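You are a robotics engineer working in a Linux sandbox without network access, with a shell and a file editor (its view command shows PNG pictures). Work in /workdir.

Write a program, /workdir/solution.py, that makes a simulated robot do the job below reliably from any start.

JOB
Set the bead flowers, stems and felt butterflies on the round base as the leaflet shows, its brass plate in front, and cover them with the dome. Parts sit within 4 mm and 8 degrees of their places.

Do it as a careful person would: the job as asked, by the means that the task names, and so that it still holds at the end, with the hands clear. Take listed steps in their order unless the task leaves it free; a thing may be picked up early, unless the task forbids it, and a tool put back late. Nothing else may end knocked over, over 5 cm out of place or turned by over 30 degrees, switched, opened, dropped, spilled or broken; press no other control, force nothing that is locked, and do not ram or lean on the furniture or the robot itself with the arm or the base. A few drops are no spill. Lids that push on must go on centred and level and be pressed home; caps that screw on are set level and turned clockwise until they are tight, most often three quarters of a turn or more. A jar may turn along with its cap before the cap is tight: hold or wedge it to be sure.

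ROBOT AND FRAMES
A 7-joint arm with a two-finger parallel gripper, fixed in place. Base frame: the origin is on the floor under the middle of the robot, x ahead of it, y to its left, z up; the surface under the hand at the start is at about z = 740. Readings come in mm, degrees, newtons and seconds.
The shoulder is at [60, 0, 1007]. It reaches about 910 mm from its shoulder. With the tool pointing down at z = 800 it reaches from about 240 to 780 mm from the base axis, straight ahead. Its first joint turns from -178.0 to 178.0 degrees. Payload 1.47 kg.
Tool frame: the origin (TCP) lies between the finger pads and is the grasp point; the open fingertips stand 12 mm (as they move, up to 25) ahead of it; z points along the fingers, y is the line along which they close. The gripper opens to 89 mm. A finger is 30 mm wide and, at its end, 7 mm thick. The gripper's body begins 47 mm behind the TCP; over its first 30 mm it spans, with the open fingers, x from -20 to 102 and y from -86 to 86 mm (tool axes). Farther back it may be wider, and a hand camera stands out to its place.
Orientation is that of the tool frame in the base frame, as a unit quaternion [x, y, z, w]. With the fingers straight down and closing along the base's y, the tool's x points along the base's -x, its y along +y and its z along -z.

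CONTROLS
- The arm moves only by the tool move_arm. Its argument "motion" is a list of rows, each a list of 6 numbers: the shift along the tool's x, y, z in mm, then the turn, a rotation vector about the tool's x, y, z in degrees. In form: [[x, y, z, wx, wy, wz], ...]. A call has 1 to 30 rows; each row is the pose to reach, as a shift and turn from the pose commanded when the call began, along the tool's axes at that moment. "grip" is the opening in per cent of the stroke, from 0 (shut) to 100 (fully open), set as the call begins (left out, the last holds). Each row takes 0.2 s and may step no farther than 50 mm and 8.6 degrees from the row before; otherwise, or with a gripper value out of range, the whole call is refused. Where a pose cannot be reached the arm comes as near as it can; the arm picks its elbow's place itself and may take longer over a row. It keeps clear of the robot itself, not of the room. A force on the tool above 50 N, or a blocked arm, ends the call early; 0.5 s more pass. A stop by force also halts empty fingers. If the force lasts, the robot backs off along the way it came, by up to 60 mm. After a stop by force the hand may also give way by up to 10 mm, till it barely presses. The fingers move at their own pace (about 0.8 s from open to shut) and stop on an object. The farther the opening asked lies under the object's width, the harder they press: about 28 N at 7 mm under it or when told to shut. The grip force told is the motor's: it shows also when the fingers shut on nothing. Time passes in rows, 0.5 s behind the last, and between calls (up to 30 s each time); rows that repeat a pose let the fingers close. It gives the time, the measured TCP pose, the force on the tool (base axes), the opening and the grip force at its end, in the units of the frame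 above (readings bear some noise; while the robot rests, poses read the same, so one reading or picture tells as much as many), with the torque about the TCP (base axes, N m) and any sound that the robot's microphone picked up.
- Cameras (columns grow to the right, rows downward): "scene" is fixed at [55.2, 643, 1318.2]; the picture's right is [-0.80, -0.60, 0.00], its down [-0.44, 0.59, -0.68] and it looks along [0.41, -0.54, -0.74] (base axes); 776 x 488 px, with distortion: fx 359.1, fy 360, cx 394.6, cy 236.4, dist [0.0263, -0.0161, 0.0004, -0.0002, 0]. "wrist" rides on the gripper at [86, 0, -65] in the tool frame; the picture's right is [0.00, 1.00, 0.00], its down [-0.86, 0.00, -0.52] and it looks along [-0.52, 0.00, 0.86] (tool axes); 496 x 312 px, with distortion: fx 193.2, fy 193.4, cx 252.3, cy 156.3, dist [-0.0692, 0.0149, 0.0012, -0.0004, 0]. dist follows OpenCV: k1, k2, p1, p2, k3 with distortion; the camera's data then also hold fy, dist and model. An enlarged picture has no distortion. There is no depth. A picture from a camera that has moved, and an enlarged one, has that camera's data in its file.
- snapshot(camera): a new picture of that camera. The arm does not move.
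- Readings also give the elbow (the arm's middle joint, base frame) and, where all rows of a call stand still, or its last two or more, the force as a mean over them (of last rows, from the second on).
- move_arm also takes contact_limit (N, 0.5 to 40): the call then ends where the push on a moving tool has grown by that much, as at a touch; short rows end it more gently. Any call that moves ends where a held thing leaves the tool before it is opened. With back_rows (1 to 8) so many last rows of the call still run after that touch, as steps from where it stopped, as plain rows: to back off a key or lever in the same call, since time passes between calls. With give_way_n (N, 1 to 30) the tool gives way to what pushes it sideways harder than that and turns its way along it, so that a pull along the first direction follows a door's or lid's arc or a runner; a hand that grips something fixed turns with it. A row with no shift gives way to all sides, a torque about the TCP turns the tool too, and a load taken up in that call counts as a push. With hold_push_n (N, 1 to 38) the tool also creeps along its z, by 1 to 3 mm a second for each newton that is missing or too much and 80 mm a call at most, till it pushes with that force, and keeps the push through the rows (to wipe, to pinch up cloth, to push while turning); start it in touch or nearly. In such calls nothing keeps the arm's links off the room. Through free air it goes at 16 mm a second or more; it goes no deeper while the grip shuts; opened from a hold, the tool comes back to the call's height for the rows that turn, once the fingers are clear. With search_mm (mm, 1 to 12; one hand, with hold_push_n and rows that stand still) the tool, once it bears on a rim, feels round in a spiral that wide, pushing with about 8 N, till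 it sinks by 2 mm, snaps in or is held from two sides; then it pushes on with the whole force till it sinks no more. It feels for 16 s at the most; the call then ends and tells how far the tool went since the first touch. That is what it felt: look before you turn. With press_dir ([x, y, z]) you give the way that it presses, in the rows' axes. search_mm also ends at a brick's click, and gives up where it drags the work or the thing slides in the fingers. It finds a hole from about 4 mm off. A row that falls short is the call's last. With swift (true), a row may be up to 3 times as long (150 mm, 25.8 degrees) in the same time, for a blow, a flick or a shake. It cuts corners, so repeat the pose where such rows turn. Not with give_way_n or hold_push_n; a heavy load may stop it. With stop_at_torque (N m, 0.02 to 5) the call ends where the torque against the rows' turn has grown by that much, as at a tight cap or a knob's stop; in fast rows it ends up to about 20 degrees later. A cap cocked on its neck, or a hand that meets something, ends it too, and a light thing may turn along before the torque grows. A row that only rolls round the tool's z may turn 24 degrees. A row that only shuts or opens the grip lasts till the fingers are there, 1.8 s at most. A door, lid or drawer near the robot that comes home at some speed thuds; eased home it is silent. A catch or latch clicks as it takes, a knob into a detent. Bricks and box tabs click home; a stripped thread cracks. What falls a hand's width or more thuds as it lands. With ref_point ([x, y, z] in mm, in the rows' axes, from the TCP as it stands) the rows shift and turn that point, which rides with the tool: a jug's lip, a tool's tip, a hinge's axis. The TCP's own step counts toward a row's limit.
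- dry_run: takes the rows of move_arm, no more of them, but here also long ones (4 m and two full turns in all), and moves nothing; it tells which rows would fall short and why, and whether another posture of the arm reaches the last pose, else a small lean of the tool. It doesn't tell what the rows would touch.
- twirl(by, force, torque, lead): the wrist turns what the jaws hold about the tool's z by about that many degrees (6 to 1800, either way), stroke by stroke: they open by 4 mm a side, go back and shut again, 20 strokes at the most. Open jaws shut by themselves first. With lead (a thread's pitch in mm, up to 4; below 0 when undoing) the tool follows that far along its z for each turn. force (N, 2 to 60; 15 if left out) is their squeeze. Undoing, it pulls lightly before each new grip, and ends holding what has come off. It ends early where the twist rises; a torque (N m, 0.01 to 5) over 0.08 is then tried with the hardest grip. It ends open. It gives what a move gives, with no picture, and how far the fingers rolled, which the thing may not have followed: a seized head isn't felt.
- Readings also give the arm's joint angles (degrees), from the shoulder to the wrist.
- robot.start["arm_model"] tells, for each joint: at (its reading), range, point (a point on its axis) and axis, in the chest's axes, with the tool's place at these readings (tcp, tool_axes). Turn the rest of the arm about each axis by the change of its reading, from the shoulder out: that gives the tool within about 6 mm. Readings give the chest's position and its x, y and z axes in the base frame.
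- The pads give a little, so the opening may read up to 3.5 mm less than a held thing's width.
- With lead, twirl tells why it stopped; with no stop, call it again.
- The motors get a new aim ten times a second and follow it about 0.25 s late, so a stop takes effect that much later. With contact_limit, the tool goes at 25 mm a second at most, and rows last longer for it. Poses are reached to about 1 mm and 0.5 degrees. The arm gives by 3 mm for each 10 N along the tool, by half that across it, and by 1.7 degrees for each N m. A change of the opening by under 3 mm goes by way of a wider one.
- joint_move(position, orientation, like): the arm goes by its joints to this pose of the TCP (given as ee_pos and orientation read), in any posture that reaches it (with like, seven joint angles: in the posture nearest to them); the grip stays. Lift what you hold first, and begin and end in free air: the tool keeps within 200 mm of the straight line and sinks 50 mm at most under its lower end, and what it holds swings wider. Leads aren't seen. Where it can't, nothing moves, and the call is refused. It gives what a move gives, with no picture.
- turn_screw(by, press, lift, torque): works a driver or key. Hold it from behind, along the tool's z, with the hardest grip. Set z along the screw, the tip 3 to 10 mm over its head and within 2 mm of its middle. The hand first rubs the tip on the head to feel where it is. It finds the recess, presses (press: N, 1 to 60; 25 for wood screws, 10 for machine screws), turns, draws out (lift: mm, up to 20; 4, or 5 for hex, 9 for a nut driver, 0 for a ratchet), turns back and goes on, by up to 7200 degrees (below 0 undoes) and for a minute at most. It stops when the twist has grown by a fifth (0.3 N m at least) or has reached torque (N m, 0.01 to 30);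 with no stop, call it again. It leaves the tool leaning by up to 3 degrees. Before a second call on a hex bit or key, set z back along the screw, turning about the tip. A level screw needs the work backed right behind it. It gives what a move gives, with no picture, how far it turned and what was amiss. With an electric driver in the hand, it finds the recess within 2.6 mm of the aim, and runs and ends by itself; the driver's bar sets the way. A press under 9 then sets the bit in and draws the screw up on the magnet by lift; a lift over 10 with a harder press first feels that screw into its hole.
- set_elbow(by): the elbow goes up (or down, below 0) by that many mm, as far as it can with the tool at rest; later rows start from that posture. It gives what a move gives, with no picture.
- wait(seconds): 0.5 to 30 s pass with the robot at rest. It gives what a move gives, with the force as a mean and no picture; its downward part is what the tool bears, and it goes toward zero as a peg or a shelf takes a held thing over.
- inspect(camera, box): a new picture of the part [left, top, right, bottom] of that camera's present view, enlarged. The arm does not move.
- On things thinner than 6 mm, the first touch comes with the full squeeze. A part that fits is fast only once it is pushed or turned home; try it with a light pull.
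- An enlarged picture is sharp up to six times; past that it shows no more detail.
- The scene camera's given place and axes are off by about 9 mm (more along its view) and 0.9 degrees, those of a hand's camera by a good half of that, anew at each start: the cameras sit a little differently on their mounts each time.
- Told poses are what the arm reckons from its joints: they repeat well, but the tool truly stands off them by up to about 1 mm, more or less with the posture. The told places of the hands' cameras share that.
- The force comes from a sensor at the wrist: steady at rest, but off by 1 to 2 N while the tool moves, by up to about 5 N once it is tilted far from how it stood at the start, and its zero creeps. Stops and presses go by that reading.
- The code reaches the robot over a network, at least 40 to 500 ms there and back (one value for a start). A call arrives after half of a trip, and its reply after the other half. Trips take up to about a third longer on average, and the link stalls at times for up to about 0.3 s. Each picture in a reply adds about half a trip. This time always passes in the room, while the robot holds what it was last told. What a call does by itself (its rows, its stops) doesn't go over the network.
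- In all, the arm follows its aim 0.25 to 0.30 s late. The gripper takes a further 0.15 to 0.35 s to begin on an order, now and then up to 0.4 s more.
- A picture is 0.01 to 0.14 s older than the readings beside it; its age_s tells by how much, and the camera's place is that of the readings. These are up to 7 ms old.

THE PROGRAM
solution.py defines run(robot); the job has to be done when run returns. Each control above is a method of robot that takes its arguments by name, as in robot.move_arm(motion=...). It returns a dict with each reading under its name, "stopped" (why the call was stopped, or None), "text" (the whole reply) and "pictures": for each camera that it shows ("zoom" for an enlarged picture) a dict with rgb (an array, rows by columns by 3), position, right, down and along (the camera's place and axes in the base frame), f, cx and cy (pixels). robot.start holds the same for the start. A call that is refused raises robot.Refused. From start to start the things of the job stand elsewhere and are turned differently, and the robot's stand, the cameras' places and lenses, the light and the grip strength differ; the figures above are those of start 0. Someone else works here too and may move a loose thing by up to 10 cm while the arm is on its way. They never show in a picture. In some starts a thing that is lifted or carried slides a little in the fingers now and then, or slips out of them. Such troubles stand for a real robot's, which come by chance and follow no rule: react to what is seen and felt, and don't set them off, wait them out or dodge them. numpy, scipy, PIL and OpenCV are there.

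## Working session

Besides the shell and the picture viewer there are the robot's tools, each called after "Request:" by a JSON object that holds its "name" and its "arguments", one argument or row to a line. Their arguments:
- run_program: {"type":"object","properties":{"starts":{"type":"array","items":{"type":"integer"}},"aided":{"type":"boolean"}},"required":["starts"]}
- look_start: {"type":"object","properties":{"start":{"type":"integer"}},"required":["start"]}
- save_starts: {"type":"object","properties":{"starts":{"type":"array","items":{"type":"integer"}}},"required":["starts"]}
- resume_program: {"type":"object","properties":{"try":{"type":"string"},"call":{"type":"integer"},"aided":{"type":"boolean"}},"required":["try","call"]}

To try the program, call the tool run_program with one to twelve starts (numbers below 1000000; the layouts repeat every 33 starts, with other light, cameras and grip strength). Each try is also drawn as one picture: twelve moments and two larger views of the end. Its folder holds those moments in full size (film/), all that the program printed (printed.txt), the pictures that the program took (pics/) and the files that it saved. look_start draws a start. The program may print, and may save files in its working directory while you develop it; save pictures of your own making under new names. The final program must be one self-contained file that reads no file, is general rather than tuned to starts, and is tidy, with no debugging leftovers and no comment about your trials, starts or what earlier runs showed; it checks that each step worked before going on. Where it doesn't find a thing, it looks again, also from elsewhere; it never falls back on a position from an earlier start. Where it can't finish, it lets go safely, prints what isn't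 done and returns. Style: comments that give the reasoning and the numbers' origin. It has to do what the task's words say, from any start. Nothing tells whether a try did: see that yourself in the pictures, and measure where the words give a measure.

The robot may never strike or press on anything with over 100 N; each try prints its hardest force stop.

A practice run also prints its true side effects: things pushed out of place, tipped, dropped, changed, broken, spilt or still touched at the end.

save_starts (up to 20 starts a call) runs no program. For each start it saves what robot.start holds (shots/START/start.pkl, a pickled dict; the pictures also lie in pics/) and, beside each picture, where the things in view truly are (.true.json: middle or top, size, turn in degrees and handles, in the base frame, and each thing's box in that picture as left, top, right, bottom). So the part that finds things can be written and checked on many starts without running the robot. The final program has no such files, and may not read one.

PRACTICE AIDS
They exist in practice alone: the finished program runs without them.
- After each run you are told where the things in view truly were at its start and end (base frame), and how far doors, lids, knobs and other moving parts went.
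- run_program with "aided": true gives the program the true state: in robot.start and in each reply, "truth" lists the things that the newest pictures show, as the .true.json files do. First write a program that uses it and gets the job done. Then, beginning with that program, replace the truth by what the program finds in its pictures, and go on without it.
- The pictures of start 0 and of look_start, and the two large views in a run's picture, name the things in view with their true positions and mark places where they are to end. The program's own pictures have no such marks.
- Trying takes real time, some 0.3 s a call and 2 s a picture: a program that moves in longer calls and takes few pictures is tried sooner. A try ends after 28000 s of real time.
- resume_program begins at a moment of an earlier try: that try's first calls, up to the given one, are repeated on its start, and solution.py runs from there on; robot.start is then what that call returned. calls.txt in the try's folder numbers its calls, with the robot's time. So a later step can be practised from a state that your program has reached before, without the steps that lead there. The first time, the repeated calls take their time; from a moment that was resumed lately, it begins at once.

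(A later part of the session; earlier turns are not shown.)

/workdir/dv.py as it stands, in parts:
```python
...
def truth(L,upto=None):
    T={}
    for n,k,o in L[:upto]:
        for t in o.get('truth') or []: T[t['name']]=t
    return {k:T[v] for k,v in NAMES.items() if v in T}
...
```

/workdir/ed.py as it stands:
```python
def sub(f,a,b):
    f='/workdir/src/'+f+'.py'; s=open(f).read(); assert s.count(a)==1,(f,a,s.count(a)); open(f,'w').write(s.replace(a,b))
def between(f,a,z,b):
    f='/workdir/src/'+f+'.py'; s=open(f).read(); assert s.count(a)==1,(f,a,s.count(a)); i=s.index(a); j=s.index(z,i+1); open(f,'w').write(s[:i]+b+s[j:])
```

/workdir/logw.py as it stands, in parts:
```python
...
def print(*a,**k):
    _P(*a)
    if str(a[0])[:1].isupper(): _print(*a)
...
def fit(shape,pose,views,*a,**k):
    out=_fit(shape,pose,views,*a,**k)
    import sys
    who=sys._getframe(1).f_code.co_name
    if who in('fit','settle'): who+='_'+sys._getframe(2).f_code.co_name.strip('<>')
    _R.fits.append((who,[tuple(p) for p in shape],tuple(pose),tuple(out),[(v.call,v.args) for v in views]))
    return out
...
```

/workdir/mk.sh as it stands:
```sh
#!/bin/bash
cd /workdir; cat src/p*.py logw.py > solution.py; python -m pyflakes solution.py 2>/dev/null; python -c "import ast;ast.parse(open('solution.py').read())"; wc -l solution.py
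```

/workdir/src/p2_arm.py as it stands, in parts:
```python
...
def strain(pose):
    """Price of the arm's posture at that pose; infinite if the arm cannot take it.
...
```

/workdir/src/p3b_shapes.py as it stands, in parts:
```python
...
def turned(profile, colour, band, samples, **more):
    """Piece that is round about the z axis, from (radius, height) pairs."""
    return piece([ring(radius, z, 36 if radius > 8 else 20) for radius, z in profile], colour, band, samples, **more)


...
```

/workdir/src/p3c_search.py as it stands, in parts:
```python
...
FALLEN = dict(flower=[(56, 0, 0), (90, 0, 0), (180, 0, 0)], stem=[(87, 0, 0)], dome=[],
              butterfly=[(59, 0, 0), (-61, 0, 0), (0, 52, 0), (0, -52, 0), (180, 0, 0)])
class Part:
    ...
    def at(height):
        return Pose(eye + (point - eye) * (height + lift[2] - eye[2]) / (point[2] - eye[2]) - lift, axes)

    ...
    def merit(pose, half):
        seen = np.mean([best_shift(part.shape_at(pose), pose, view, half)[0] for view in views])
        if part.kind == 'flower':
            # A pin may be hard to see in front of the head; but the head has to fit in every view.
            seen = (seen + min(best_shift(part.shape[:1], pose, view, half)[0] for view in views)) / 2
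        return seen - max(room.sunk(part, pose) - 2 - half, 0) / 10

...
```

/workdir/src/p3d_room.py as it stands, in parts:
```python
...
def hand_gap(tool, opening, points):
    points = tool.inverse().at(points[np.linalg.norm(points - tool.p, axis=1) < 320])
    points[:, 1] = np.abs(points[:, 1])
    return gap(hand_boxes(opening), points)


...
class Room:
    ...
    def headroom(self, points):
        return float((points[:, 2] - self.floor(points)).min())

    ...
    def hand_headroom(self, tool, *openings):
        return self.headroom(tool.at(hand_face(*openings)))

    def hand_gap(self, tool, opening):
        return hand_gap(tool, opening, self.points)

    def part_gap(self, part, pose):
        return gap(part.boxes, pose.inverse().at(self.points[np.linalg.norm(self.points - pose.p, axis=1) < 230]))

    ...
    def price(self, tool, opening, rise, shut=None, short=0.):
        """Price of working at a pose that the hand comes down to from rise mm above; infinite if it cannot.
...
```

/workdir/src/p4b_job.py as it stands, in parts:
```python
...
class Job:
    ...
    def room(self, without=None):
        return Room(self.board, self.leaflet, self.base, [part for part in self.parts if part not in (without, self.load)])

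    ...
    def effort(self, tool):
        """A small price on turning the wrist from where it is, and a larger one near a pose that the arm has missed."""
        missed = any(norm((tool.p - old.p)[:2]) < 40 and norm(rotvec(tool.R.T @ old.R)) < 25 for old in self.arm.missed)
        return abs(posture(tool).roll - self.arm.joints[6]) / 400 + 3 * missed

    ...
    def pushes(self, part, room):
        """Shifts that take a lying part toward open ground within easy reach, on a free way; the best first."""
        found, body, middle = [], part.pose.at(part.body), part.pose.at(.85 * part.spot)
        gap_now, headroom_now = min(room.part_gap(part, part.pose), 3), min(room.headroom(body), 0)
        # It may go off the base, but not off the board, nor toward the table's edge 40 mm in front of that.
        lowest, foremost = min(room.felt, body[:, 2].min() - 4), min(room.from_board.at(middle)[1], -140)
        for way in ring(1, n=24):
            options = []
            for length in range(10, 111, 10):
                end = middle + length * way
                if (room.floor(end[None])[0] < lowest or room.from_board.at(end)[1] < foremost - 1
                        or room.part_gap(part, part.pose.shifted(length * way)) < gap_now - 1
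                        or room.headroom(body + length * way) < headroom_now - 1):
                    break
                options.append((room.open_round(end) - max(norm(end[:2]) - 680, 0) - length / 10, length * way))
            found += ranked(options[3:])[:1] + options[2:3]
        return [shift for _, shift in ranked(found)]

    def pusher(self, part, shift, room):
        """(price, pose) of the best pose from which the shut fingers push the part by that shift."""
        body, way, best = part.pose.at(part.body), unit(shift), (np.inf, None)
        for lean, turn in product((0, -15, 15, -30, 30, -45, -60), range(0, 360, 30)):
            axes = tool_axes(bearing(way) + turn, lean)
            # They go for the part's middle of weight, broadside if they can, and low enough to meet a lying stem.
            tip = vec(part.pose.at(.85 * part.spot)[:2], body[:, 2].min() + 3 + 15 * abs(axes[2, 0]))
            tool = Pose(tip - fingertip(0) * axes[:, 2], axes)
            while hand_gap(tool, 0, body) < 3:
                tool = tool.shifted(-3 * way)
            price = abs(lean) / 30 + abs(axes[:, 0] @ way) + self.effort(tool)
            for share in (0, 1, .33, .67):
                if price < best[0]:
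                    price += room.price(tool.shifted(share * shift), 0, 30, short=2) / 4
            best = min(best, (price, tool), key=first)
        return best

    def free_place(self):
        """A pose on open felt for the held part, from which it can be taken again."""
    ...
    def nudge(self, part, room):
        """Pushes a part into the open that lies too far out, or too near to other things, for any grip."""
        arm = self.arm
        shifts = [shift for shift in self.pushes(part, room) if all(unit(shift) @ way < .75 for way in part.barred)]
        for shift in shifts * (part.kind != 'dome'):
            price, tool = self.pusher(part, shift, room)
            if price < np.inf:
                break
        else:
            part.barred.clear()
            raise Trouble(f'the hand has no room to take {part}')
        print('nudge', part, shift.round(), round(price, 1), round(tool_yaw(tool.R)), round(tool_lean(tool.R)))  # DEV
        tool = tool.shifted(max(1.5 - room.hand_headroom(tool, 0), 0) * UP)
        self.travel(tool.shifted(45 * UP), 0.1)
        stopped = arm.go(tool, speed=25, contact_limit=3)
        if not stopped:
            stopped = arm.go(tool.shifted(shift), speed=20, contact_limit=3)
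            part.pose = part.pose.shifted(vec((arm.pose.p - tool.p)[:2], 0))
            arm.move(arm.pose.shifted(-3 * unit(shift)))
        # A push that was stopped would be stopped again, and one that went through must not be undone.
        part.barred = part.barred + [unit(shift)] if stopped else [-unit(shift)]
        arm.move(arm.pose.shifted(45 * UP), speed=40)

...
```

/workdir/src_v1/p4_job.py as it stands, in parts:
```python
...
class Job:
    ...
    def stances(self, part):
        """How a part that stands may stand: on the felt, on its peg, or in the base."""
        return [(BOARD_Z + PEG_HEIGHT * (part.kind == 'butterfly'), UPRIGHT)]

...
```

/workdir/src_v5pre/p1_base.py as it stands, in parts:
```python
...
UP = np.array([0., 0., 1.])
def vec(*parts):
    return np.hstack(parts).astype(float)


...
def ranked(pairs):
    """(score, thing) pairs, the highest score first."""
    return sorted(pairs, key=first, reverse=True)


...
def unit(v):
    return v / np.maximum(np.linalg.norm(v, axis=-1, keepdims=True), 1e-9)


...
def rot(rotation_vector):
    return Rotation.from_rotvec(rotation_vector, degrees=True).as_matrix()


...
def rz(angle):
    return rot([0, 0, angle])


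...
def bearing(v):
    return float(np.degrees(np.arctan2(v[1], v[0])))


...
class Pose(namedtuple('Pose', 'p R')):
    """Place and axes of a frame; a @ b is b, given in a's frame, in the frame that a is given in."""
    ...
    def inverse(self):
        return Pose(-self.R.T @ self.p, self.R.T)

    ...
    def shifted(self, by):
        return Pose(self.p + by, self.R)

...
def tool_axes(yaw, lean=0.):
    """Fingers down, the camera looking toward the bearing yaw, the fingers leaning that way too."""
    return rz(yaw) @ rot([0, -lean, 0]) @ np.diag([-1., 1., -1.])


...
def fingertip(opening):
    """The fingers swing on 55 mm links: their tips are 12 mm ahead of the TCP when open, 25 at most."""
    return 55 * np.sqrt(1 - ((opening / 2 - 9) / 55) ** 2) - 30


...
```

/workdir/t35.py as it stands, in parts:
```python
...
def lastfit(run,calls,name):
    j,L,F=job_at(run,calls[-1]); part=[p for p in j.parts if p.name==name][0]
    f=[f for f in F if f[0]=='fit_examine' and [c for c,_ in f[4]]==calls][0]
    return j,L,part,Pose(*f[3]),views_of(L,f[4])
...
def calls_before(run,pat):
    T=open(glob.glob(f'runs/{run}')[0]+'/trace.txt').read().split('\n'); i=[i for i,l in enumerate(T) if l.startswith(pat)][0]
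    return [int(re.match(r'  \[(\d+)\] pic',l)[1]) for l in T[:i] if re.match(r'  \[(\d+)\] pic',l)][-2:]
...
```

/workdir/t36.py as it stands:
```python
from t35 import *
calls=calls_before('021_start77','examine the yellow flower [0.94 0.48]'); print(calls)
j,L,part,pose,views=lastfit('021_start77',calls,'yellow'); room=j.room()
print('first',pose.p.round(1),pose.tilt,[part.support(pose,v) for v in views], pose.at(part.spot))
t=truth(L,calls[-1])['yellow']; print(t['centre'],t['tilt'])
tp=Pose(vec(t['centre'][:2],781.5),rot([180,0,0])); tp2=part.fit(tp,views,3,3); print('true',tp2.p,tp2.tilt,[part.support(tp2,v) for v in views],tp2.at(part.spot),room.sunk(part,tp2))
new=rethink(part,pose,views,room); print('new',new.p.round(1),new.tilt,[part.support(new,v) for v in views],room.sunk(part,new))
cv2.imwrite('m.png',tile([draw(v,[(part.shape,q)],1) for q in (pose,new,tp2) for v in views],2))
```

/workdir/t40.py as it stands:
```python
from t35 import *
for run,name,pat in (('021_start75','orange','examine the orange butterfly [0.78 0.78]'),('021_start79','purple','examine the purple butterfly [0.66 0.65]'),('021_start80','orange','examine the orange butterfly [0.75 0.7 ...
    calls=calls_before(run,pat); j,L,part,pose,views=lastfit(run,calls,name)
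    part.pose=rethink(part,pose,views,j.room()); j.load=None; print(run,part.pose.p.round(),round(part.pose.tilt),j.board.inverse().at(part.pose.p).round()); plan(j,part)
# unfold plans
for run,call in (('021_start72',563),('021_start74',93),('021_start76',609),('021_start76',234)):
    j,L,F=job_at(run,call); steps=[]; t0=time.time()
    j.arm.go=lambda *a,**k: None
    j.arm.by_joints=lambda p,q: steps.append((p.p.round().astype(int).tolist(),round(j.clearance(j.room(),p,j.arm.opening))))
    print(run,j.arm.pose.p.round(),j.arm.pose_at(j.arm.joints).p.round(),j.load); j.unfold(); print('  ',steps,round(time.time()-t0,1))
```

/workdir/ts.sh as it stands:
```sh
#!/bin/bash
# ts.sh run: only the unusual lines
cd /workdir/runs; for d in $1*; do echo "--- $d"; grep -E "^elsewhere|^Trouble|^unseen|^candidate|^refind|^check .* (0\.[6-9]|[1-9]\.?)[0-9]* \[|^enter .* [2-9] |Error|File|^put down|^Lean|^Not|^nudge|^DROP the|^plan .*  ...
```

```bash
cd /workdir && python - <<'E'
from ed import *
between('p3c_search',"    spot, guesses = pose.at(part.spot), []\n    for turn in [(0, 0, 0)]","    return ranked([(merit(pose, 0) + .04",'''    spot, stances = pose.at(part.spot), []
    for turn in [(0, 0, 0)] + FALLEN[part.kind]:
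        yaws = range(0, 360 if turn[0] % 180 or part.kind == 'butterfly' else 1, 6 if part.kind == 'stem' else 12)
        stances.append([Pose(spot - axes @ part.spot, axes) for axes in (rz(yaw) @ rot(turn) for yaw in yaws)])
    if part.kind == 'butterfly':
        # Its socket may have been matched, and yet not its turn about that.
        stances.append([pose @ Pose(0 * UP, rz(spin)) for spin in range(0, 360, 12)])
    elif part.kind == 'stem':
        # The bare rod looks the same end for end, and a black bead is much like a shadow.
        stances.append([pose.turned(rz(180), pose.at((part.spot - 6 * UP) / 2))])
    guesses = ranked(best for poses in stances for best in ranked((merit(guess, 3), guess) for guess in poses)[:2])
    fits = [part.fit(part.fit(guess, views, 5, 8, 8), views, 2, 3) for _, guess in guesses[:6]]
''')
E
python t36.py; cat > t41.py <<'E'
from t35 import *
run,name,pat='021_start79','purple','examine the purple butterfly [0.66 0.65]'
calls=calls_before(run,pat); j,L,part,pose,views=lastfit(run,calls,name); part.pose=pose; j.load=None; room=j.room(part)
print(j.board.inverse().at(j.leaflet.p), truth(L,calls[-1])[name])
for shift in j.pushes(part,room):
    body, way = part.pose.at(part.body), unit(shift); why={}
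    for lean, turn in product((0, -15, 15, -30, 30, -45, -60), range(0, 360, 30)):
        axes = tool_axes(bearing(way) + turn, lean)
        tip = vec(part.pose.at(.85 * part.spot)[:2], body[:, 2].min() + 3 + 15 * abs(axes[2, 0]))
        tool = Pose(tip - fingertip(0) * axes[:, 2], axes)
        while hand_gap(tool, 0, body) < 3: tool = tool.shifted(-3 * way)
        r='ok'
        for share in (0,1,.33,.67):
            t=tool.shifted(share*shift)
            if strain(t)==np.inf: r='reach';break
            if .8-room.hand_headroom(t,0)>2: r='floor';break
            if room.price(t,0,30,short=2)==np.inf: r='gap';break
        why[r]=why.get(r,0)+1
    print((shift@j.board.R).round(),why,body[:,2].min().round())
E
python t41.py
```

```text
[200, 204]
first [537.1 375.6 748.5] 44.315316438844974 [0.838834343276297, 0.5492147416590404] [519.69089665 373.93038185 766.35060091]
[524.0, 374.0, 765.0] 180
true [523.42854275 374.36425962 783.22459642] 177.53230747299276 [0.6508422388324768, 0.5577207185666669] [524.4764665  374.11830186 758.24777996] -0.2229246563366587
new [522.4 372.8 783.1] 174.00361945264544 [0.5490275665304878, 0.6423586361848239] -0.1426863650536916
[ 60.3782558  184.66483326 -10.00005685] {'name': 'purple felt butterfly', 'centre': [432.0, 668.0, 762.0], 'size': [62.0, 48.0, 34.0], 'yaw': 0.0, 'tilt': 66, 'foot_top_z': [727.0, 798.0]}
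[-15.  26.  -0.] {'reach': 60, 'floor': 24} 742.0
[-20.  35.  -0.] {'reach': 60, 'floor': 24} 742.0
[-8. 29. -0.] {'reach': 58, 'floor': 26} 742.0
[-26.  15.  -0.] {'reach': 61, 'floor': 23} 742.0
[ 0. 30. -0.] {'reach': 62, 'floor': 22} 742.0
[-29.   8.  -0.] {'reach': 62, 'floor': 22} 742.0
[-35.  35.  -0.] {'reach': 58, 'floor': 26} 742.0
[-10.  39.  -0.] {'reach': 58, 'floor': 26} 742.0
[-21.  21.  -0.] {'reach': 58, 'floor': 26} 742.0
[-43.  25.  -0.] {'reach': 61, 'floor': 23} 742.0
[-30.   0.   0.] {'reach': 66, 'floor': 18} 742.0
[ 8. 29. -0.] {'reach': 60, 'floor': 24} 742.0
[-39.  10.  -0.] {'reach': 62, 'floor': 22} 742.0
[-40.   0.   0.] {'reach': 66, 'floor': 18} 742.0
[ 0. 40. -0.] {'reach': 62, 'floor': 22} 742.0
[10. 39. -0.] {'reach': 60, 'floor': 24} 742.0
```

```bash
cd /workdir && python - <<'E'
from ed import *
sub('p4b_job',"""        gap_now, headroom_now = min(room.part_gap(part, part.pose), 3), min(room.headroom(body), 0)
        # It may go off the base, but not off the board, nor toward the table's edge 40 mm in front of that.
        lowest, foremost = min(room.felt, body[:, 2].min() - 4), min(room.from_board.at(middle)[1], -140)
""","""        # It may go off the base, but not off the board, nor toward the table's edge 40 mm in front of that.
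        lowest, foremost = min(room.felt, body[:, 2].min() + 4), min(room.from_board.at(middle)[1], -140)
        body[:, 2] = np.maximum(body[:, 2], room.felt)  # it may tumble up over the board's low edge
        gap_now, headroom_now = min(room.part_gap(part, part.pose), 3), min(room.headroom(body), 0)
""")
sub('p4b_job',"lowest, foremost = min(room.felt, body[:, 2].min() + 4)","lowest, foremost = min(room.felt, body[:, 2].min() - 4)")
between('p4b_job',"            # They go for the part's middle of weight","            best = min(best, (price, tool), key=first)\n        return best\n\n    def free_place",'''            # They go for the part's middle of weight, broadside if they can, and low enough to meet a lying stem.
            tip = vec(middle[:2], body[:, 2].min() + 3 + 15 * abs(axes[2, 0]))
            tool = Pose(tip - fingertip(0) * axes[:, 2], axes)
            while hand_gap(tool, 0, body) < 3:
                tool = tool.shifted(-3 * way)
            price = abs(lean) / 30 + abs(axes[:, 0] @ way) + self.effort(tool) + strain(tool)
            if price < best[0]:
                lift = max(1.5 - min(room.hand_headroom(tool.shifted(share * shift), 0) for share in shares), 0)
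                tool, price = tool.shifted(lift * UP), price + lift / 5 if lift < middle[2] - body[:, 2].min() else np.inf
            for share in shares:
                if price < best[0]:
                    price += room.price(tool.shifted(share * shift), 0, 30) / 4
''')
sub('p4b_job',"""        body, way, best = part.pose.at(part.body), unit(shift), (np.inf, None)
""","""        body, middle, way = part.pose.at(part.body), part.pose.at(.85 * part.spot), unit(shift)
        best, shares = (np.inf, None), (0, 1, .33, .67)
""")
sub('p4b_job',"""        tool = tool.shifted(max(1.5 - room.hand_headroom(tool, 0), 0) * UP)
""","")
E
python t40.py 2>&1 | head -11; cat t25.py
```

```text
021_start75 [290. 787. 758.] 55 [-275.  150.    8.]
   best inf rescue None
   push 4 [ 35. -35.   0.] 5.7 -45
   t 1.8
021_start79 [432. 654. 753.] 63 [-180.  158.    3.]
   best inf rescue None
   push 4 [-13. -48.   0.] 4.1 30
   t 2.2
021_start80 [317. 708. 753.] 65 [-301.  166.    3.]
   best inf rescue (50.5, -65, -37, array([ 6. ,  0. , 17.5]))
   t 0.2
"""nudges for the cases without a grip"""
from dv import *
for run,k,i,pose in pickle.load(open(f'bad{sys.argv[1]}.pkl','rb')):
    j=job_at(run,k)[0]; part=j.parts[i]; part.pose=Pose(*pose); room=j.room(part); t0=time.time(); log=[]
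    at=j.board.inverse().at(part.pose.p).round()
    for n in range(4):
        if j.best_grip(part,part.pose,room)[0]<14 or j.rescue_grip(part,room): log.append('grip'); break
        for m,shift in enumerate(j.pushes(part,room)):
            price,tool=j.pusher(part,shift,room)
            if price<np.inf: break
        else: log.append(f'NONE of {len(j.pushes(part,room))}'); break
        log.append((m,(shift@j.board.R).round().tolist()[:2],round(price,1),round(tool_lean(tool.R)))); part.pose=part.pose.shifted(shift)
    print(run,part,round(part.pose.tilt),at,log,round(time.time()-t0),flush=True)
```

```bash
cd /workdir && sed -i 's/\^nudge|/^nudge|^unfold|/' ts.sh && ./mk.sh && echo "9 3" > drops.txt
```

```text
2180 solution.py
```

Request:
{"name": "run_program", "arguments": {
  "starts": [72,74,75,76,77,79,80,81],
  "aided": true
}}

```text
start 72: the program ran to its end; ended at 1710 s after 831 calls; force stops 0; side effects: none; picture: runs/023_start72/film.png
truly, at the start (base frame, mm): round walnut base middle [414.0, 378.0, 765.0], turned -45.0 degrees; red bead flower middle [470.0, 140.0, 765.0], turned 120.0 degrees; yellow bead flower middle [509.0, 78.0, 765.0], turned -45.0 degrees; pink bead flower middle [417.0, 170.0, 765.0], turned -45.0 degrees; short brass stem middle [166.0, 421.0, 776.0], turned -45.0 degrees; orange felt butterfly middle [248.0, 622.0, 781.0], turned -45.0 degrees; medium brass stem middle [127.0, 460.0, 788.0], turned -45.0 degrees; blue felt butterfly middle [216.0, 506.0, 781.0], turned -45.0 degrees; long brass stem middle [205.0, 382.0, 800.0], turned -45.0 degrees; purple felt butterfly middle [329.0, 541.0, 781.0], turned -45.0 degrees; clear display dome middle [587.0, 212.0, 831.0], turned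 -45.0 degrees; grey bead board middle [378.0, 343.0, 757.0], turned -45.0 degrees; dome display leaflet middle [567.0, 560.0, 873.0], turned -50.0 degrees
truly, at the end (base frame, mm): round walnut base middle [414.0, 378.0, 765.0], turned -45.0 degrees; red bead flower middle [376.0, 340.0, 780.0], turned 165.0 degrees; yellow bead flower middle [403.0, 438.0, 780.0], turned 0.0 degrees; pink bead flower middle [474.0, 368.0, 780.0], turned -95.0 degrees; orange felt butterfly middle [426.0, 340.0, 822.0], turned -45.0 degrees; blue felt butterfly middle [375.0, 391.0, 846.0], turned -45.0 degrees; purple felt butterfly middle [430.0, 394.0, 871.0], turned -45.0 degrees; clear display dome middle [414.0, 378.0, 853.0], turned -12.0 degrees; grey bead board middle [378.0, 343.0, 757.0], turned -45.0 degrees; dome display leaflet middle [567.0, 560.0, 873.0], turned -50.0 degrees
Trouble: a move ended early (the held thing left the tool)
Trouble: a move ended early (the held thing left the tool)
Trouble: a move ended early (the held thing left the tool)
Trouble: a move ended early (stopped in row 8: the held thing left the tool; the commanded pose is now the measured one)
Trouble: a move ended early (the held thing left the tool)
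Trouble: a move ended early (the held thing left the tool)
Trouble: a move ended early (the held thing left the tool)
Trouble: a move ended early (the held thing left the tool)
Trouble: the fingers met something beside the orange butterfly
Trouble: the fingers met something beside the orange butterfly
Trouble: a move ended early (the held thing left the tool)
Trouble: a move ended early (the held thing left the tool)
Trouble: a move ended early (stopped in row 7: the held thing left the tool; the commanded pose is now the measured one)
Done: all parts are set and covered.

start 74: the program ran to its end; ended at 1496 s after 735 calls; force stops 0; side effects: none; picture: runs/023_start74/film.png
truly, at the start (base frame, mm): round walnut base middle [387.0, 437.0, 765.0], turned -146.0 degrees; red bead flower middle [463.0, 195.0, 765.0], turned -45.0 degrees; yellow bead flower middle [509.0, 149.0, 765.0], turned -45.0 degrees; pink bead flower middle [417.0, 240.0, 765.0], turned -45.0 degrees; short brass stem middle [166.0, 491.0, 776.0], turned -45.0 degrees; orange felt butterfly middle [247.0, 693.0, 781.0], turned -45.0 degrees; medium brass stem middle [127.0, 530.0, 788.0], turned -45.0 degrees; blue felt butterfly middle [216.0, 576.0, 781.0], turned -45.0 degrees; long brass stem middle [205.0, 453.0, 800.0], turned -45.0 degrees; purple felt butterfly middle [329.0, 612.0, 781.0], turned -45.0 degrees; clear display dome middle [587.0, 283.0, 831.0], turned -45.0 degrees; grey bead board middle [378.0, 414.0, 757.0], turned -45.0 degrees
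truly, at the end (base frame, mm): round walnut base middle [397.0, 436.0, 765.0], turned -45.0 degrees; red bead flower middle [360.0, 397.0, 780.0], turned 33.0 degrees; yellow bead flower middle [386.0, 496.0, 780.0], turned 174.0 degrees; pink bead flower middle [457.0, 425.0, 780.0], turned 32.0 degrees; short brass stem middle [410.0, 398.0, 790.0], turned -52.0 degrees; orange felt butterfly middle [411.0, 400.0, 822.0], turned -45.0 degrees; medium brass stem middle [359.0, 448.0, 802.0], turned -77.0 degrees; blue felt butterfly middle [359.0, 449.0, 846.0], turned -46.0 degrees; long brass stem middle [413.0, 451.0, 815.0], turned -92.0 degrees; purple felt butterfly middle [375.0, 574.0, 765.0], turned 17.0 degrees; clear display dome middle [568.0, 324.0, 831.0], turned -44.0 degrees; grey bead board middle [378.0, 414.0, 757.0], turned -45.0 degrees; dome display leaflet middle [545.0, 646.0, 873.0], turned -43.0 degrees
Trouble: a move ended early (the held thing left the tool)
Trouble: a move ended early (the held thing left the tool)
Trouble: a move ended early (the held thing left the tool)
Trouble: a move ended early (the held thing left the tool)
Trouble: a move ended early (the held thing left the tool)
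Trouble: a move ended early (the held thing left the tool)
Trouble: a move ended early (the held thing left the tool)
Trouble: a move ended early (the held thing left the tool)
Trouble: a move ended early (the held thing left the tool)
Trouble: there is no free place for the purple butterfly
Trouble in getting clear: there is no free place for the purple butterfly
Trouble in getting clear: there is no free place for the purple butterfly
Trouble in getting clear: there is no free place for the purple butterfly
Trouble: there is no free place for the purple butterfly
Trouble in getting clear: there is no free place for the purple butterfly
Trouble in getting clear: there is no free place for the purple butterfly
Trouble in getting clear: there is no free place for the purple butterfly
Trouble: there is no free place for the purple butterfly
Trouble in getting clear: there is no free place for the purple butterfly
Trouble in getting clear: there is no free place for the purple butterfly
Trouble in getting clear: there is no free place for the purple butterfly
Trouble: there is no free place for the purple butterfly
Trouble in getting clear: there is no free place for the purple butterfly
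Trouble in getting clear: there is no free place for the purple butterfly
Trouble in getting clear: there is no free place for the purple butterfly
Trouble: there is no free place for the purple butterfly
Trouble in getting clear: there is no free place for the purple butterfly
Trouble in getting clear: there is no free place for the purple butterfly
Trouble in getting clear: there is no free place for the purple butterfly
Trouble: there is no free place for the purple butterfly
Trouble in getting clear: there is no free place for the purple butterfly
Trouble in getting clear: there is no free place for the purple butterfly
Trouble in getting clear: there is no free place for the purple butterfly
Not done: the purple butterfly, the dome

start 75: the program ran to its end; ended at 2345 s after 1065 calls; force stops 0; side effects: none; picture: runs/023_start75/film.png
truly, at the start (base frame, mm): round walnut base middle [414.0, 520.0, 765.0], turned -45.0 degrees; red bead flower middle [463.0, 265.0, 765.0], turned -45.0 degrees; yellow bead flower middle [509.0, 219.0, 765.0], turned -45.0 degrees; pink bead flower middle [417.0, 311.0, 765.0], turned -45.0 degrees; short brass stem middle [170.0, 540.0, 776.0], turned -5.0 degrees; orange felt butterfly middle [247.0, 764.0, 781.0], turned -45.0 degrees; medium brass stem middle [127.0, 601.0, 788.0], turned -45.0 degrees; blue felt butterfly middle [216.0, 647.0, 781.0], turned -45.0 degrees; long brass stem middle [205.0, 523.0, 800.0], turned -45.0 degrees; purple felt butterfly middle [329.0, 682.0, 781.0], turned -45.0 degrees; clear display dome middle [572.0, 364.0, 831.0], turned -51.0 degrees
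truly, at the end (base frame, mm): round walnut base middle [414.0, 520.0, 765.0], turned -45.0 degrees; red bead flower middle [376.0, 482.0, 780.0], turned -170.0 degrees; yellow bead flower middle [403.0, 580.0, 780.0], turned -1.0 degrees; pink bead flower middle [474.0, 509.0, 780.0], turned -32.0 degrees; orange felt butterfly middle [426.0, 482.0, 822.0], turned -45.0 degrees; blue felt butterfly middle [376.0, 533.0, 846.0], turned -45.0 degrees; purple felt butterfly middle [429.0, 536.0, 871.0], turned -46.0 degrees; clear display dome middle [415.0, 520.0, 853.0], turned -23.0 degrees; grey bead board middle [378.0, 484.0, 757.0], turned -45.0 degrees; dome display leaflet middle [580.0, 685.0, 873.0], turned -50.0 degrees
Trouble: a move ended early (the held thing left the tool)
Trouble: a move ended early (the held thing left the tool)
Trouble: a move ended early (the held thing left the tool)
Trouble: a move ended early (the held thing left the tool)
Trouble: the short stem is not between the fingers
Trouble: a move ended early (the held thing left the tool)
Trouble: a move ended early (the held thing left the tool)
Trouble: a move ended early (the held thing left the tool)
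Trouble: the orange butterfly cannot be taken so that it can be set
Trouble: the orange butterfly cannot be taken so that it can be set
Trouble: a move ended early (the held thing left the tool)
Trouble: a move ended early (the held thing left the tool)
Trouble: the purple butterfly cannot be taken so that it can be set
Trouble: the hand has no room to take the purple butterfly
Done: all parts are set and covered.

start 76: the program ran to its end; ended at 1475 s after 777 calls; force stops 0; side effects: none; picture: runs/023_start76/film.png
truly, at the start (base frame, mm): round walnut base middle [378.0, 414.0, 765.0], turned -45.0 degrees; red bead flower middle [428.0, 159.0, 765.0], turned -45.0 degrees; yellow bead flower middle [474.0, 113.0, 765.0], turned -45.0 degrees; pink bead flower middle [364.0, 214.0, 765.0], turned -162.0 degrees; short brass stem middle [117.0, 443.0, 776.0], turned -139.0 degrees; orange felt butterfly middle [212.0, 658.0, 781.0], turned -45.0 degrees; medium brass stem middle [92.0, 495.0, 788.0], turned -45.0 degrees; blue felt butterfly middle [180.0, 541.0, 781.0], turned -45.0 degrees; long brass stem middle [170.0, 417.0, 800.0], turned -45.0 degrees; purple felt butterfly middle [293.0, 576.0, 781.0], turned -45.0 degrees; clear display dome middle [551.0, 248.0, 831.0], turned -45.0 degrees
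truly, at the end (base frame, mm): round walnut base middle [378.0, 414.0, 765.0], turned -45.0 degrees; red bead flower middle [341.0, 377.0, 780.0], turned -14.0 degrees; yellow bead flower middle [368.0, 474.0, 780.0], turned -3.0 degrees; pink bead flower middle [438.0, 403.0, 780.0], turned -157.0 degrees; orange felt butterfly middle [391.0, 376.0, 822.0], turned -45.0 degrees; medium brass stem middle [340.0, 427.0, 802.0], turned -69.0 degrees; blue felt butterfly middle [340.0, 427.0, 846.0], turned -45.0 degrees; long brass stem middle [394.0, 430.0, 815.0], turned -33.0 degrees; purple felt butterfly middle [394.0, 430.0, 871.0], turned -45.0 degrees; clear display dome middle [378.0, 415.0, 853.0], turned -12.0 degrees; grey bead board middle [343.0, 378.0, 757.0], turned -45.0 degrees; dome display leaflet middle [589.0, 515.0, 873.0], turned -46.0 degrees
Trouble: a move ended early (the held thing left the tool)
Trouble: a move ended early (the held thing left the tool)
Trouble: a move ended early (the held thing left the tool)
Trouble: a move ended early (the held thing left the tool)
Trouble: a move ended early (the held thing left the tool)
Trouble: a move ended early (the held thing left the tool)
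Trouble: a move ended early (the held thing left the tool)
Trouble: a move ended early (the held thing left the tool)
Trouble: the fingers met something beside the blue butterfly
Trouble: a move ended early (the held thing left the tool)
Trouble: the purple butterfly cannot be taken so that it can be set
Trouble: the purple butterfly cannot be taken so that it can be set
Done: all parts are set and covered.

start 77: the program ran to its end; ended at 3257 s after 1131 calls; force stops 0; side effects: none; picture: runs/023_start77/film.png
truly, at the start (base frame, mm): round walnut base middle [484.0, 520.0, 765.0], turned -45.0 degrees; red bead flower middle [534.0, 265.0, 765.0], turned -45.0 degrees; yellow bead flower middle [567.0, 209.0, 765.0], turned -148.0 degrees; pink bead flower middle [488.0, 311.0, 765.0], turned -45.0 degrees; short brass stem middle [237.0, 562.0, 776.0], turned -45.0 degrees; orange felt butterfly middle [318.0, 764.0, 781.0], turned -45.0 degrees; medium brass stem middle [198.0, 601.0, 788.0], turned -45.0 degrees; blue felt butterfly middle [286.0, 647.0, 781.0], turned -45.0 degrees; long brass stem middle [276.0, 523.0, 800.0], turned -45.0 degrees; purple felt butterfly middle [399.0, 682.0, 781.0], turned -45.0 degrees; clear display dome middle [658.0, 354.0, 831.0], turned -45.0 degrees; grey bead board middle [449.0, 484.0, 757.0], turned -45.0 degrees
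truly, at the end (base frame, mm): round walnut base middle [484.0, 520.0, 765.0], turned -45.0 degrees; red bead flower middle [447.0, 482.0, 780.0], turned -65.0 degrees; yellow bead flower middle [474.0, 580.0, 780.0], turned -88.0 degrees; pink bead flower middle [544.0, 509.0, 780.0], turned -53.0 degrees; short brass stem middle [497.0, 482.0, 790.0], turned -61.0 degrees; orange felt butterfly middle [380.0, 655.0, 765.0], turned -92.0 degrees; medium brass stem middle [446.0, 532.0, 802.0], turned -35.0 degrees; blue felt butterfly middle [446.0, 533.0, 846.0], turned -45.0 degrees; long brass stem middle [500.0, 535.0, 815.0], turned -74.0 degrees; purple felt butterfly middle [501.0, 535.0, 871.0], turned -45.0 degrees; clear display dome middle [658.0, 354.0, 831.0], turned -45.0 degrees; grey bead board middle [449.0, 484.0, 757.0], turned -45.0 degrees; dome display leaflet middle [680.0, 648.0, 873.0], turned -44.0 degrees
Trouble: a move ended early (the held thing left the tool)
Trouble: a move ended early (the held thing left the tool)
Trouble: a move ended early (the held thing left the tool)
Trouble: a move ended early (the held thing left the tool)
Trouble: a move ended early (the held thing left the tool)
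Trouble: a move ended early (the held thing left the tool)
Trouble: a move ended early (the held thing left the tool)
Trouble: the orange butterfly cannot be taken so that it can be set
Trouble: the orange butterfly cannot be taken so that it can be set
Trouble: the orange butterfly cannot be taken so that it can be set
Trouble: the orange butterfly cannot be taken so that it can be set
Trouble: the orange butterfly cannot be taken so that it can be set
Trouble: the orange butterfly cannot be taken so that it can be set
Trouble: a move ended early (the held thing left the tool)
Trouble: a move ended early (the held thing left the tool)
Not done: the orange butterfly, the dome

start 79: the program ran to its end; ended at 1494 s after 803 calls; force stops 0; side effects: none; picture: runs/023_start79/film.png
truly, at the start (base frame, mm): round walnut base middle [484.0, 449.0, 765.0], turned -45.0 degrees; red bead flower middle [534.0, 195.0, 765.0], turned -45.0 degrees; yellow bead flower middle [580.0, 149.0, 765.0], turned -45.0 degrees; pink bead flower middle [498.0, 250.0, 765.0], turned -7.0 degrees; short brass stem middle [237.0, 491.0, 776.0], turned -45.0 degrees; orange felt butterfly middle [318.0, 693.0, 781.0], turned -45.0 degrees; medium brass stem middle [198.0, 530.0, 788.0], turned -45.0 degrees; blue felt butterfly middle [286.0, 576.0, 781.0], turned -45.0 degrees; long brass stem middle [276.0, 453.0, 800.0], turned -45.0 degrees; purple felt butterfly middle [400.0, 612.0, 781.0], turned -45.0 degrees; clear display dome middle [658.0, 283.0, 831.0], turned -45.0 degrees; grey bead board middle [449.0, 414.0, 757.0], turned -45.0 degrees
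truly, at the end (base frame, mm): round walnut base middle [484.0, 449.0, 765.0], turned -45.0 degrees; red bead flower middle [447.0, 411.0, 780.0], turned -22.0 degrees; yellow bead flower middle [473.0, 509.0, 780.0], turned 141.0 degrees; pink bead flower middle [544.0, 439.0, 780.0], turned -83.0 degrees; orange felt butterfly middle [497.0, 411.0, 822.0], turned -45.0 degrees; blue felt butterfly middle [447.0, 462.0, 846.0], turned -45.0 degrees; purple felt butterfly middle [500.0, 465.0, 871.0], turned -45.0 degrees; clear display dome middle [484.0, 450.0, 853.0], turned -31.0 degrees; grey bead board middle [449.0, 414.0, 757.0], turned -45.0 degrees; dome display leaflet middle [689.0, 573.0, 873.0], turned -44.0 degrees
Trouble: a move ended early (the held thing left the tool)
Trouble: a move ended early (the held thing left the tool)
Trouble: a move ended early (the held thing left the tool)
Trouble: a move ended early (the held thing left the tool)
Trouble: a move ended early (the held thing left the tool)
Trouble: a move ended early (stopped in row 15: the held thing left the tool; the commanded pose is now the measured one)
Trouble: the hand has no room to take the medium stem
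Trouble: a move ended early (the held thing left the tool)
Trouble: a move ended early (stopped in row 1: the held thing left the tool; the commanded pose is now the measured one)
Trouble: a move ended early (the held thing left the tool)
Trouble: a move ended early (the held thing left the tool)
Trouble: a move ended early (the held thing left the tool)
Done: all parts are set and covered.

start 80: the program ran to its end; ended at 1597 s after 803 calls; force stops 0; side effects: none; picture: runs/023_start80/film.png
truly, at the start (base frame, mm): round walnut base middle [393.0, 375.0, 765.0], turned 137.0 degrees; red bead flower middle [498.0, 159.0, 765.0], turned -45.0 degrees; yellow bead flower middle [561.0, 103.0, 765.0], turned 85.0 degrees; pink bead flower middle [453.0, 205.0, 765.0], turned -45.0 degrees; short brass stem middle [205.0, 471.0, 776.0], turned 43.0 degrees; orange felt butterfly middle [283.0, 658.0, 781.0], turned -45.0 degrees; medium brass stem middle [163.0, 495.0, 788.0], turned -45.0 degrees; blue felt butterfly middle [251.0, 541.0, 781.0], turned -45.0 degrees; long brass stem middle [240.0, 417.0, 800.0], turned -45.0 degrees; purple felt butterfly middle [364.0, 576.0, 781.0], turned -45.0 degrees; clear display dome middle [622.0, 248.0, 831.0], turned -45.0 degrees
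truly, at the end (base frame, mm): round walnut base middle [398.0, 379.0, 765.0], turned -45.0 degrees; red bead flower middle [361.0, 341.0, 780.0], turned 147.0 degrees; yellow bead flower middle [388.0, 440.0, 780.0], turned -67.0 degrees; pink bead flower middle [459.0, 368.0, 780.0], turned 166.0 degrees; orange felt butterfly middle [412.0, 341.0, 822.0], turned -45.0 degrees; blue felt butterfly middle [360.0, 392.0, 846.0], turned -45.0 degrees; long brass stem middle [414.0, 395.0, 815.0], turned -43.0 degrees; purple felt butterfly middle [414.0, 395.0, 871.0], turned -45.0 degrees; clear display dome middle [398.0, 380.0, 853.0], turned -15.0 degrees; grey bead board middle [414.0, 378.0, 757.0], turned -45.0 degrees; dome display leaflet middle [625.0, 563.0, 873.0], turned -48.0 degrees
Trouble: a move ended early (the held thing left the tool)
Trouble: the pin of the red flower does not point down
Trouble: a move ended early (the held thing left the tool)
Trouble: a move ended early (the held thing left the tool)
Trouble: a move ended early (the held thing left the tool)
Trouble: a move ended early (the held thing left the tool)
Trouble: the fingers shut to 14.1 mm on the medium stem, which is 5.8 mm wide
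Trouble: a move ended early (the held thing left the tool)
Trouble: a move ended early (the held thing left the tool)
Trouble: the fingers shut to 17.3 mm on the orange butterfly, which is 46.8 mm wide
Trouble: a move ended early (the held thing left the tool)
Trouble: a move ended early (the held thing left the tool)
Done: all parts are set and covered.

start 81: the program ran to its end; ended at 1188 s after 625 calls; force stops 0; side effects: none; picture: runs/023_start81/film.png
truly, at the start (base frame, mm): round walnut base middle [520.0, 343.0, 765.0], turned -45.0 degrees; red bead flower middle [569.0, 88.0, 765.0], turned -45.0 degrees; yellow bead flower middle [615.0, 43.0, 765.0], turned -45.0 degrees; pink bead flower middle [513.0, 122.0, 765.0], turned 124.0 degrees; short brass stem middle [272.0, 385.0, 776.0], turned -45.0 degrees; orange felt butterfly middle [354.0, 587.0, 781.0], turned -45.0 degrees; medium brass stem middle [233.0, 424.0, 788.0], turned -45.0 degrees; blue felt butterfly middle [322.0, 470.0, 781.0], turned -45.0 degrees; long brass stem middle [311.0, 347.0, 800.0], turned -45.0 degrees; purple felt butterfly middle [435.0, 506.0, 781.0], turned -45.0 degrees; clear display dome middle [693.0, 177.0, 831.0], turned -45.0 degrees; grey bead board middle [484.0, 308.0, 757.0], turned -45.0 degrees; dome display leaflet middle [731.0, 469.0, 873.0], turned -47.0 degrees
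truly, at the end (base frame, mm): round walnut base middle [520.0, 343.0, 765.0], turned -45.0 degrees; red bead flower middle [482.0, 305.0, 780.0], turned -15.0 degrees; yellow bead flower middle [509.0, 403.0, 780.0], turned -1.0 degrees; pink bead flower middle [579.0, 333.0, 780.0], turned 130.0 degrees; orange felt butterfly middle [533.0, 305.0, 822.0], turned -46.0 degrees; medium brass stem middle [482.0, 356.0, 802.0], turned 127.0 degrees; blue felt butterfly middle [482.0, 355.0, 846.0], turned -45.0 degrees; long brass stem middle [536.0, 359.0, 815.0], turned -23.0 degrees; purple felt butterfly middle [536.0, 359.0, 871.0], turned -45.0 degrees; clear display dome middle [521.0, 344.0, 853.0], turned -30.0 degrees; grey bead board middle [484.0, 308.0, 757.0], turned -45.0 degrees; dome display leaflet middle [731.0, 469.0, 873.0], turned -47.0 degrees
Trouble: a move ended early (the held thing left the tool)
Trouble: a move ended early (the held thing left the tool)
Trouble: a move ended early (the held thing left the tool)
Trouble: a move ended early (the held thing left the tool)
Trouble: a move ended early (the held thing left the tool)
Trouble: a move ended early (the held thing left the tool)
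Trouble: a move ended early (the held thing left the tool)
Trouble: a move ended early (the held thing left the tool)
Trouble: a move ended early (the held thing left the tool)
Done: all parts are set and covered.
```

```bash
cd /workdir; python tf.py 023 | cut -c1-200; grep -c "set_" runs/023*/trace.txt | head -0; grep -E "^unfold|fell short|blocked" runs/023*/trace.txt | cut -c1-150 | head -20; for r in 74:purple 77:orange; do s=${r%:*}; n=${r#*:}; echo "--- $s $n"; grep -E "^[a-zA-Z].*$n|^Trouble" runs/023_start$s/trace.txt | sed -n "/DROP the $n/,\$p" | grep -v "^plan\|^beside" | cut -c1-120 | head -32; done
```

```text
023_start72 | turn 0 | red 0.7/0 | yel 0.4/0 | pin 0.6/0 | sho 0.8/0 | med 0.9/0 | lon 0.6/0 | ora 0.8/0/0 | blu 0.9/0/0 | pur 0.6/0/0 | dom 0.0/0
023_start74 | turn 0 | red 1.6/0 | yel 0.4/0 | pin 0.4/0 | sho 0.3/3 | med 0.8/0 | lon 0.7/0 | ora 2.5/3/0 | blu 0.3/0/-1 | pur 166.2/53/62 | dom 205.6/0
   moved clear display dome calls 57 58 [587. 283. 831.] [565. 323. 831.] tilt 0
   moved pink bead flower calls 240 241 [388. 375. 780.] [411. 375. 780.] tilt 0
   moved pink bead flower calls 246 247 [411. 375. 780.] [432. 385. 780.] tilt 0
   moved pink bead flower calls 252 253 [432. 385. 780.] [448. 401. 780.] tilt 0
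   moved pink bead flower calls 258 259 [448. 401. 780.] [457. 422. 780.] tilt 0
023_start75 | turn 0 | red 0.7/0 | yel 0.4/0 | pin 0.4/0 | sho 0.8/0 | med 0.9/0 | lon 0.8/0 | ora 0.8/0/0 | blu 0.3/0/0 | pur 0.7/0/-1 | dom 1.0/0
   moved medium brass stem calls 317 318 [292. 566. 774.] [276. 591. 756.] tilt 86
023_start76 | turn 0 | red 0.7/0 | yel 0.6/0 | pin 0.4/0 | sho 0.9/0 | med 0.3/0 | lon 0.6/0 | ora 0.3/0/0 | blu 0.3/0/0 | pur 0.6/0/0 | dom 1.0/0
023_start77 | turn 0 | red 0.7/0 | yel 0.6/0 | pin 0.4/0 | sho 0.3/0 | med 0.8/0 | lon 0.7/0 | ora 216.5/175/-47 | blu 0.3/0/0 | pur 1.5/0/0 | dom 241.5/0
023_start79 | turn 0 | red 0.7/0 | yel 0.4/0 | pin 0.6/0 | sho 0.3/0 | med 0.3/0 | lon 0.6/0 | ora 0.3/0/0 | blu 1.2/0/0 | pur 0.6/0/0 | dom 1.0/0
   moved clear display dome calls 110 111 [658. 283. 831.] [636. 318. 831.] tilt 0
023_start80 | turn 0 | red 0.7/0 | yel 1.1/0 | pin 1.0/0 | sho 1.3/0 | med 0.3/0 | lon 0.6/0 | ora 1.3/0/0 | blu 0.3/0/0 | pur 0.6/0/0 | dom 1.0/0
   moved pink bead flower calls 284 285 [419. 321. 780.] [439. 332. 780.] tilt 0
   moved pink bead flower calls 296 297 [451. 349. 780.] [459. 368. 780.] tilt 0
023_start81 | turn 0 | red 0.7/0 | yel 0.4/0 | pin 1.3/0 | sho 0.8/0 | med 0.3/0 | lon 0.6/0 | ora 0.3/0/-1 | blu 0.8/0/0 | pur 0.6/0/0 | dom 1.4/0
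   moved medium brass stem calls 268 269 [370. 413. 771.] [384. 408. 756.] tilt 86
runs/023_start74/trace.txt:unfold [ 136.  -17. -139.   99.   41.   81. -110.] 115
runs/023_start80/trace.txt:unfold [-26. -28.  60. 122.  32.  54. 157.] 115
--- 74 purple
DROP the purple butterfly at [370. 550. 878.] board [-100.   89.  128.]
Trouble: a move ended early (the held thing left the tool)
elsewhere the purple butterfly 0.44 [396.1 595.5 752.7] 44
examine the purple butterfly [0.85 0.78] [396.9 592.9 752.7] 54.1 26.3
grip the purple butterfly 50.5 yaw -73 lean -27 own -77 [ 6.   0.  17.5]
Trouble: there is no free place for the purple butterfly
Trouble in getting clear: there is no free place for the purple butterfly
Trouble in getting clear: there is no free place for the purple butterfly
Trouble in getting clear: there is no free place for the purple butterfly
Trouble: there is no free place for the purple butterfly
Trouble in getting clear: there is no free place for the purple butterfly
Trouble in getting clear: there is no free place for the purple butterfly
Trouble in getting clear: there is no free place for the purple butterfly
Trouble: there is no free place for the purple butterfly
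Trouble in getting clear: there is no free place for the purple butterfly
Trouble in getting clear: there is no free place for the purple butterfly
Trouble in getting clear: there is no free place for the purple butterfly
Trouble: there is no free place for the purple butterfly
Trouble in getting clear: there is no free place for the purple butterfly
Trouble in getting clear: there is no free place for the purple butterfly
Trouble in getting clear: there is no free place for the purple butterfly
Trouble: there is no free place for the purple butterfly
Trouble in getting clear: there is no free place for the purple butterfly
Trouble in getting clear: there is no free place for the purple butterfly
Trouble in getting clear: there is no free place for the purple butterfly
Trouble: there is no free place for the purple butterfly
Trouble in getting clear: there is no free place for the purple butterfly
Trouble in getting clear: there is no free place for the purple butterfly
Trouble in getting clear: there is no free place for the purple butterfly
Not done: the purple butterfly, the dome
--- 77 orange
DROP the orange butterfly at [389. 666. 903.] board [-172.   84.  153.]
Trouble: a move ended early (the held thing left the tool)
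unseen the orange butterfly 0.2
candidate the orange butterfly [377.7 656.4 785.4] 176
examine the orange butterfly [0.78 0.79] [376.6 656.5 783.8] 174.7 -89.3
nudge the orange butterfly [ 28. -28.   0.] 4.5 45 15
examine the orange butterfly [0.5  0.75] [382.  655.  783.4] 175.4 -88.9
nudge the orange butterfly [-21.  21.   0.] 8.2 -195 -45
elsewhere the orange butterfly 0.68 [381.8 655.6 785.4] 176
examine the orange butterfly [0.79 0.76] [381.7 655.1 783.2] 175.4 -103.9
nudge the orange butterfly [-21.  21.   0.] 7.8 -195 -45
elsewhere the orange butterfly 0.68 [382.  655.5 785.4] 176
examine the orange butterfly [0.76 0.78] [381.8 654.9 783.3] 175.3 -102.1
nudge the orange butterfly [-21.  21.   0.] 7.6 -195 -45
elsewhere the orange butterfly 0.68 [381.5 655.6 785.4] 177
examine the orange butterfly [0.79 0.77] [381.7 655.1 783.1] 175.4 -104.5
nudge the orange butterfly [-21.  21.   0.] 7.8 -195 -45
elsewhere the orange butterfly 0.67 [381.8 655.6 785.4] 176
examine the orange butterfly [0.78 0.78] [381.8 654.9 783.3] 175.7 -105.7
nudge the orange butterfly [-21.  21.   0.] 7.8 -195 -45
Trouble: the orange butterfly cannot be taken so that it can be set
examine the orange butterfly [0.8  0.78] [382.  654.9 783.9] 175.2 -91.8
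nudge the orange butterfly [-21.  21.   0.] 7.5 -195 -45
elsewhere the orange butterfly 0.68 [381.9 655.7 785.4] 177
examine the orange butterfly [0.77 0.78] [381.8 654.7 783.4] 175.3 -101.4
nudge the orange butterfly [-21.  21.   0.] 7.5 -195 -45
elsewhere the orange butterfly 0.67 [381.7 655.6 785.4] 177
examine the orange butterfly [0.78 0.77] [381.9 654.8 783.7] 175.6 -101.8
nudge the orange butterfly [-21.  21.   0.] 7.7 -195 -45
elsewhere the orange butterfly 0.67 [381.9 655.8 785.4] 176
examine the orange butterfly [0.78 0.78] [381.9 654.8 783.5] 175.0 -97.5
nudge the orange butterfly [-21.  21.   0.] 7.5 -195 -45
```

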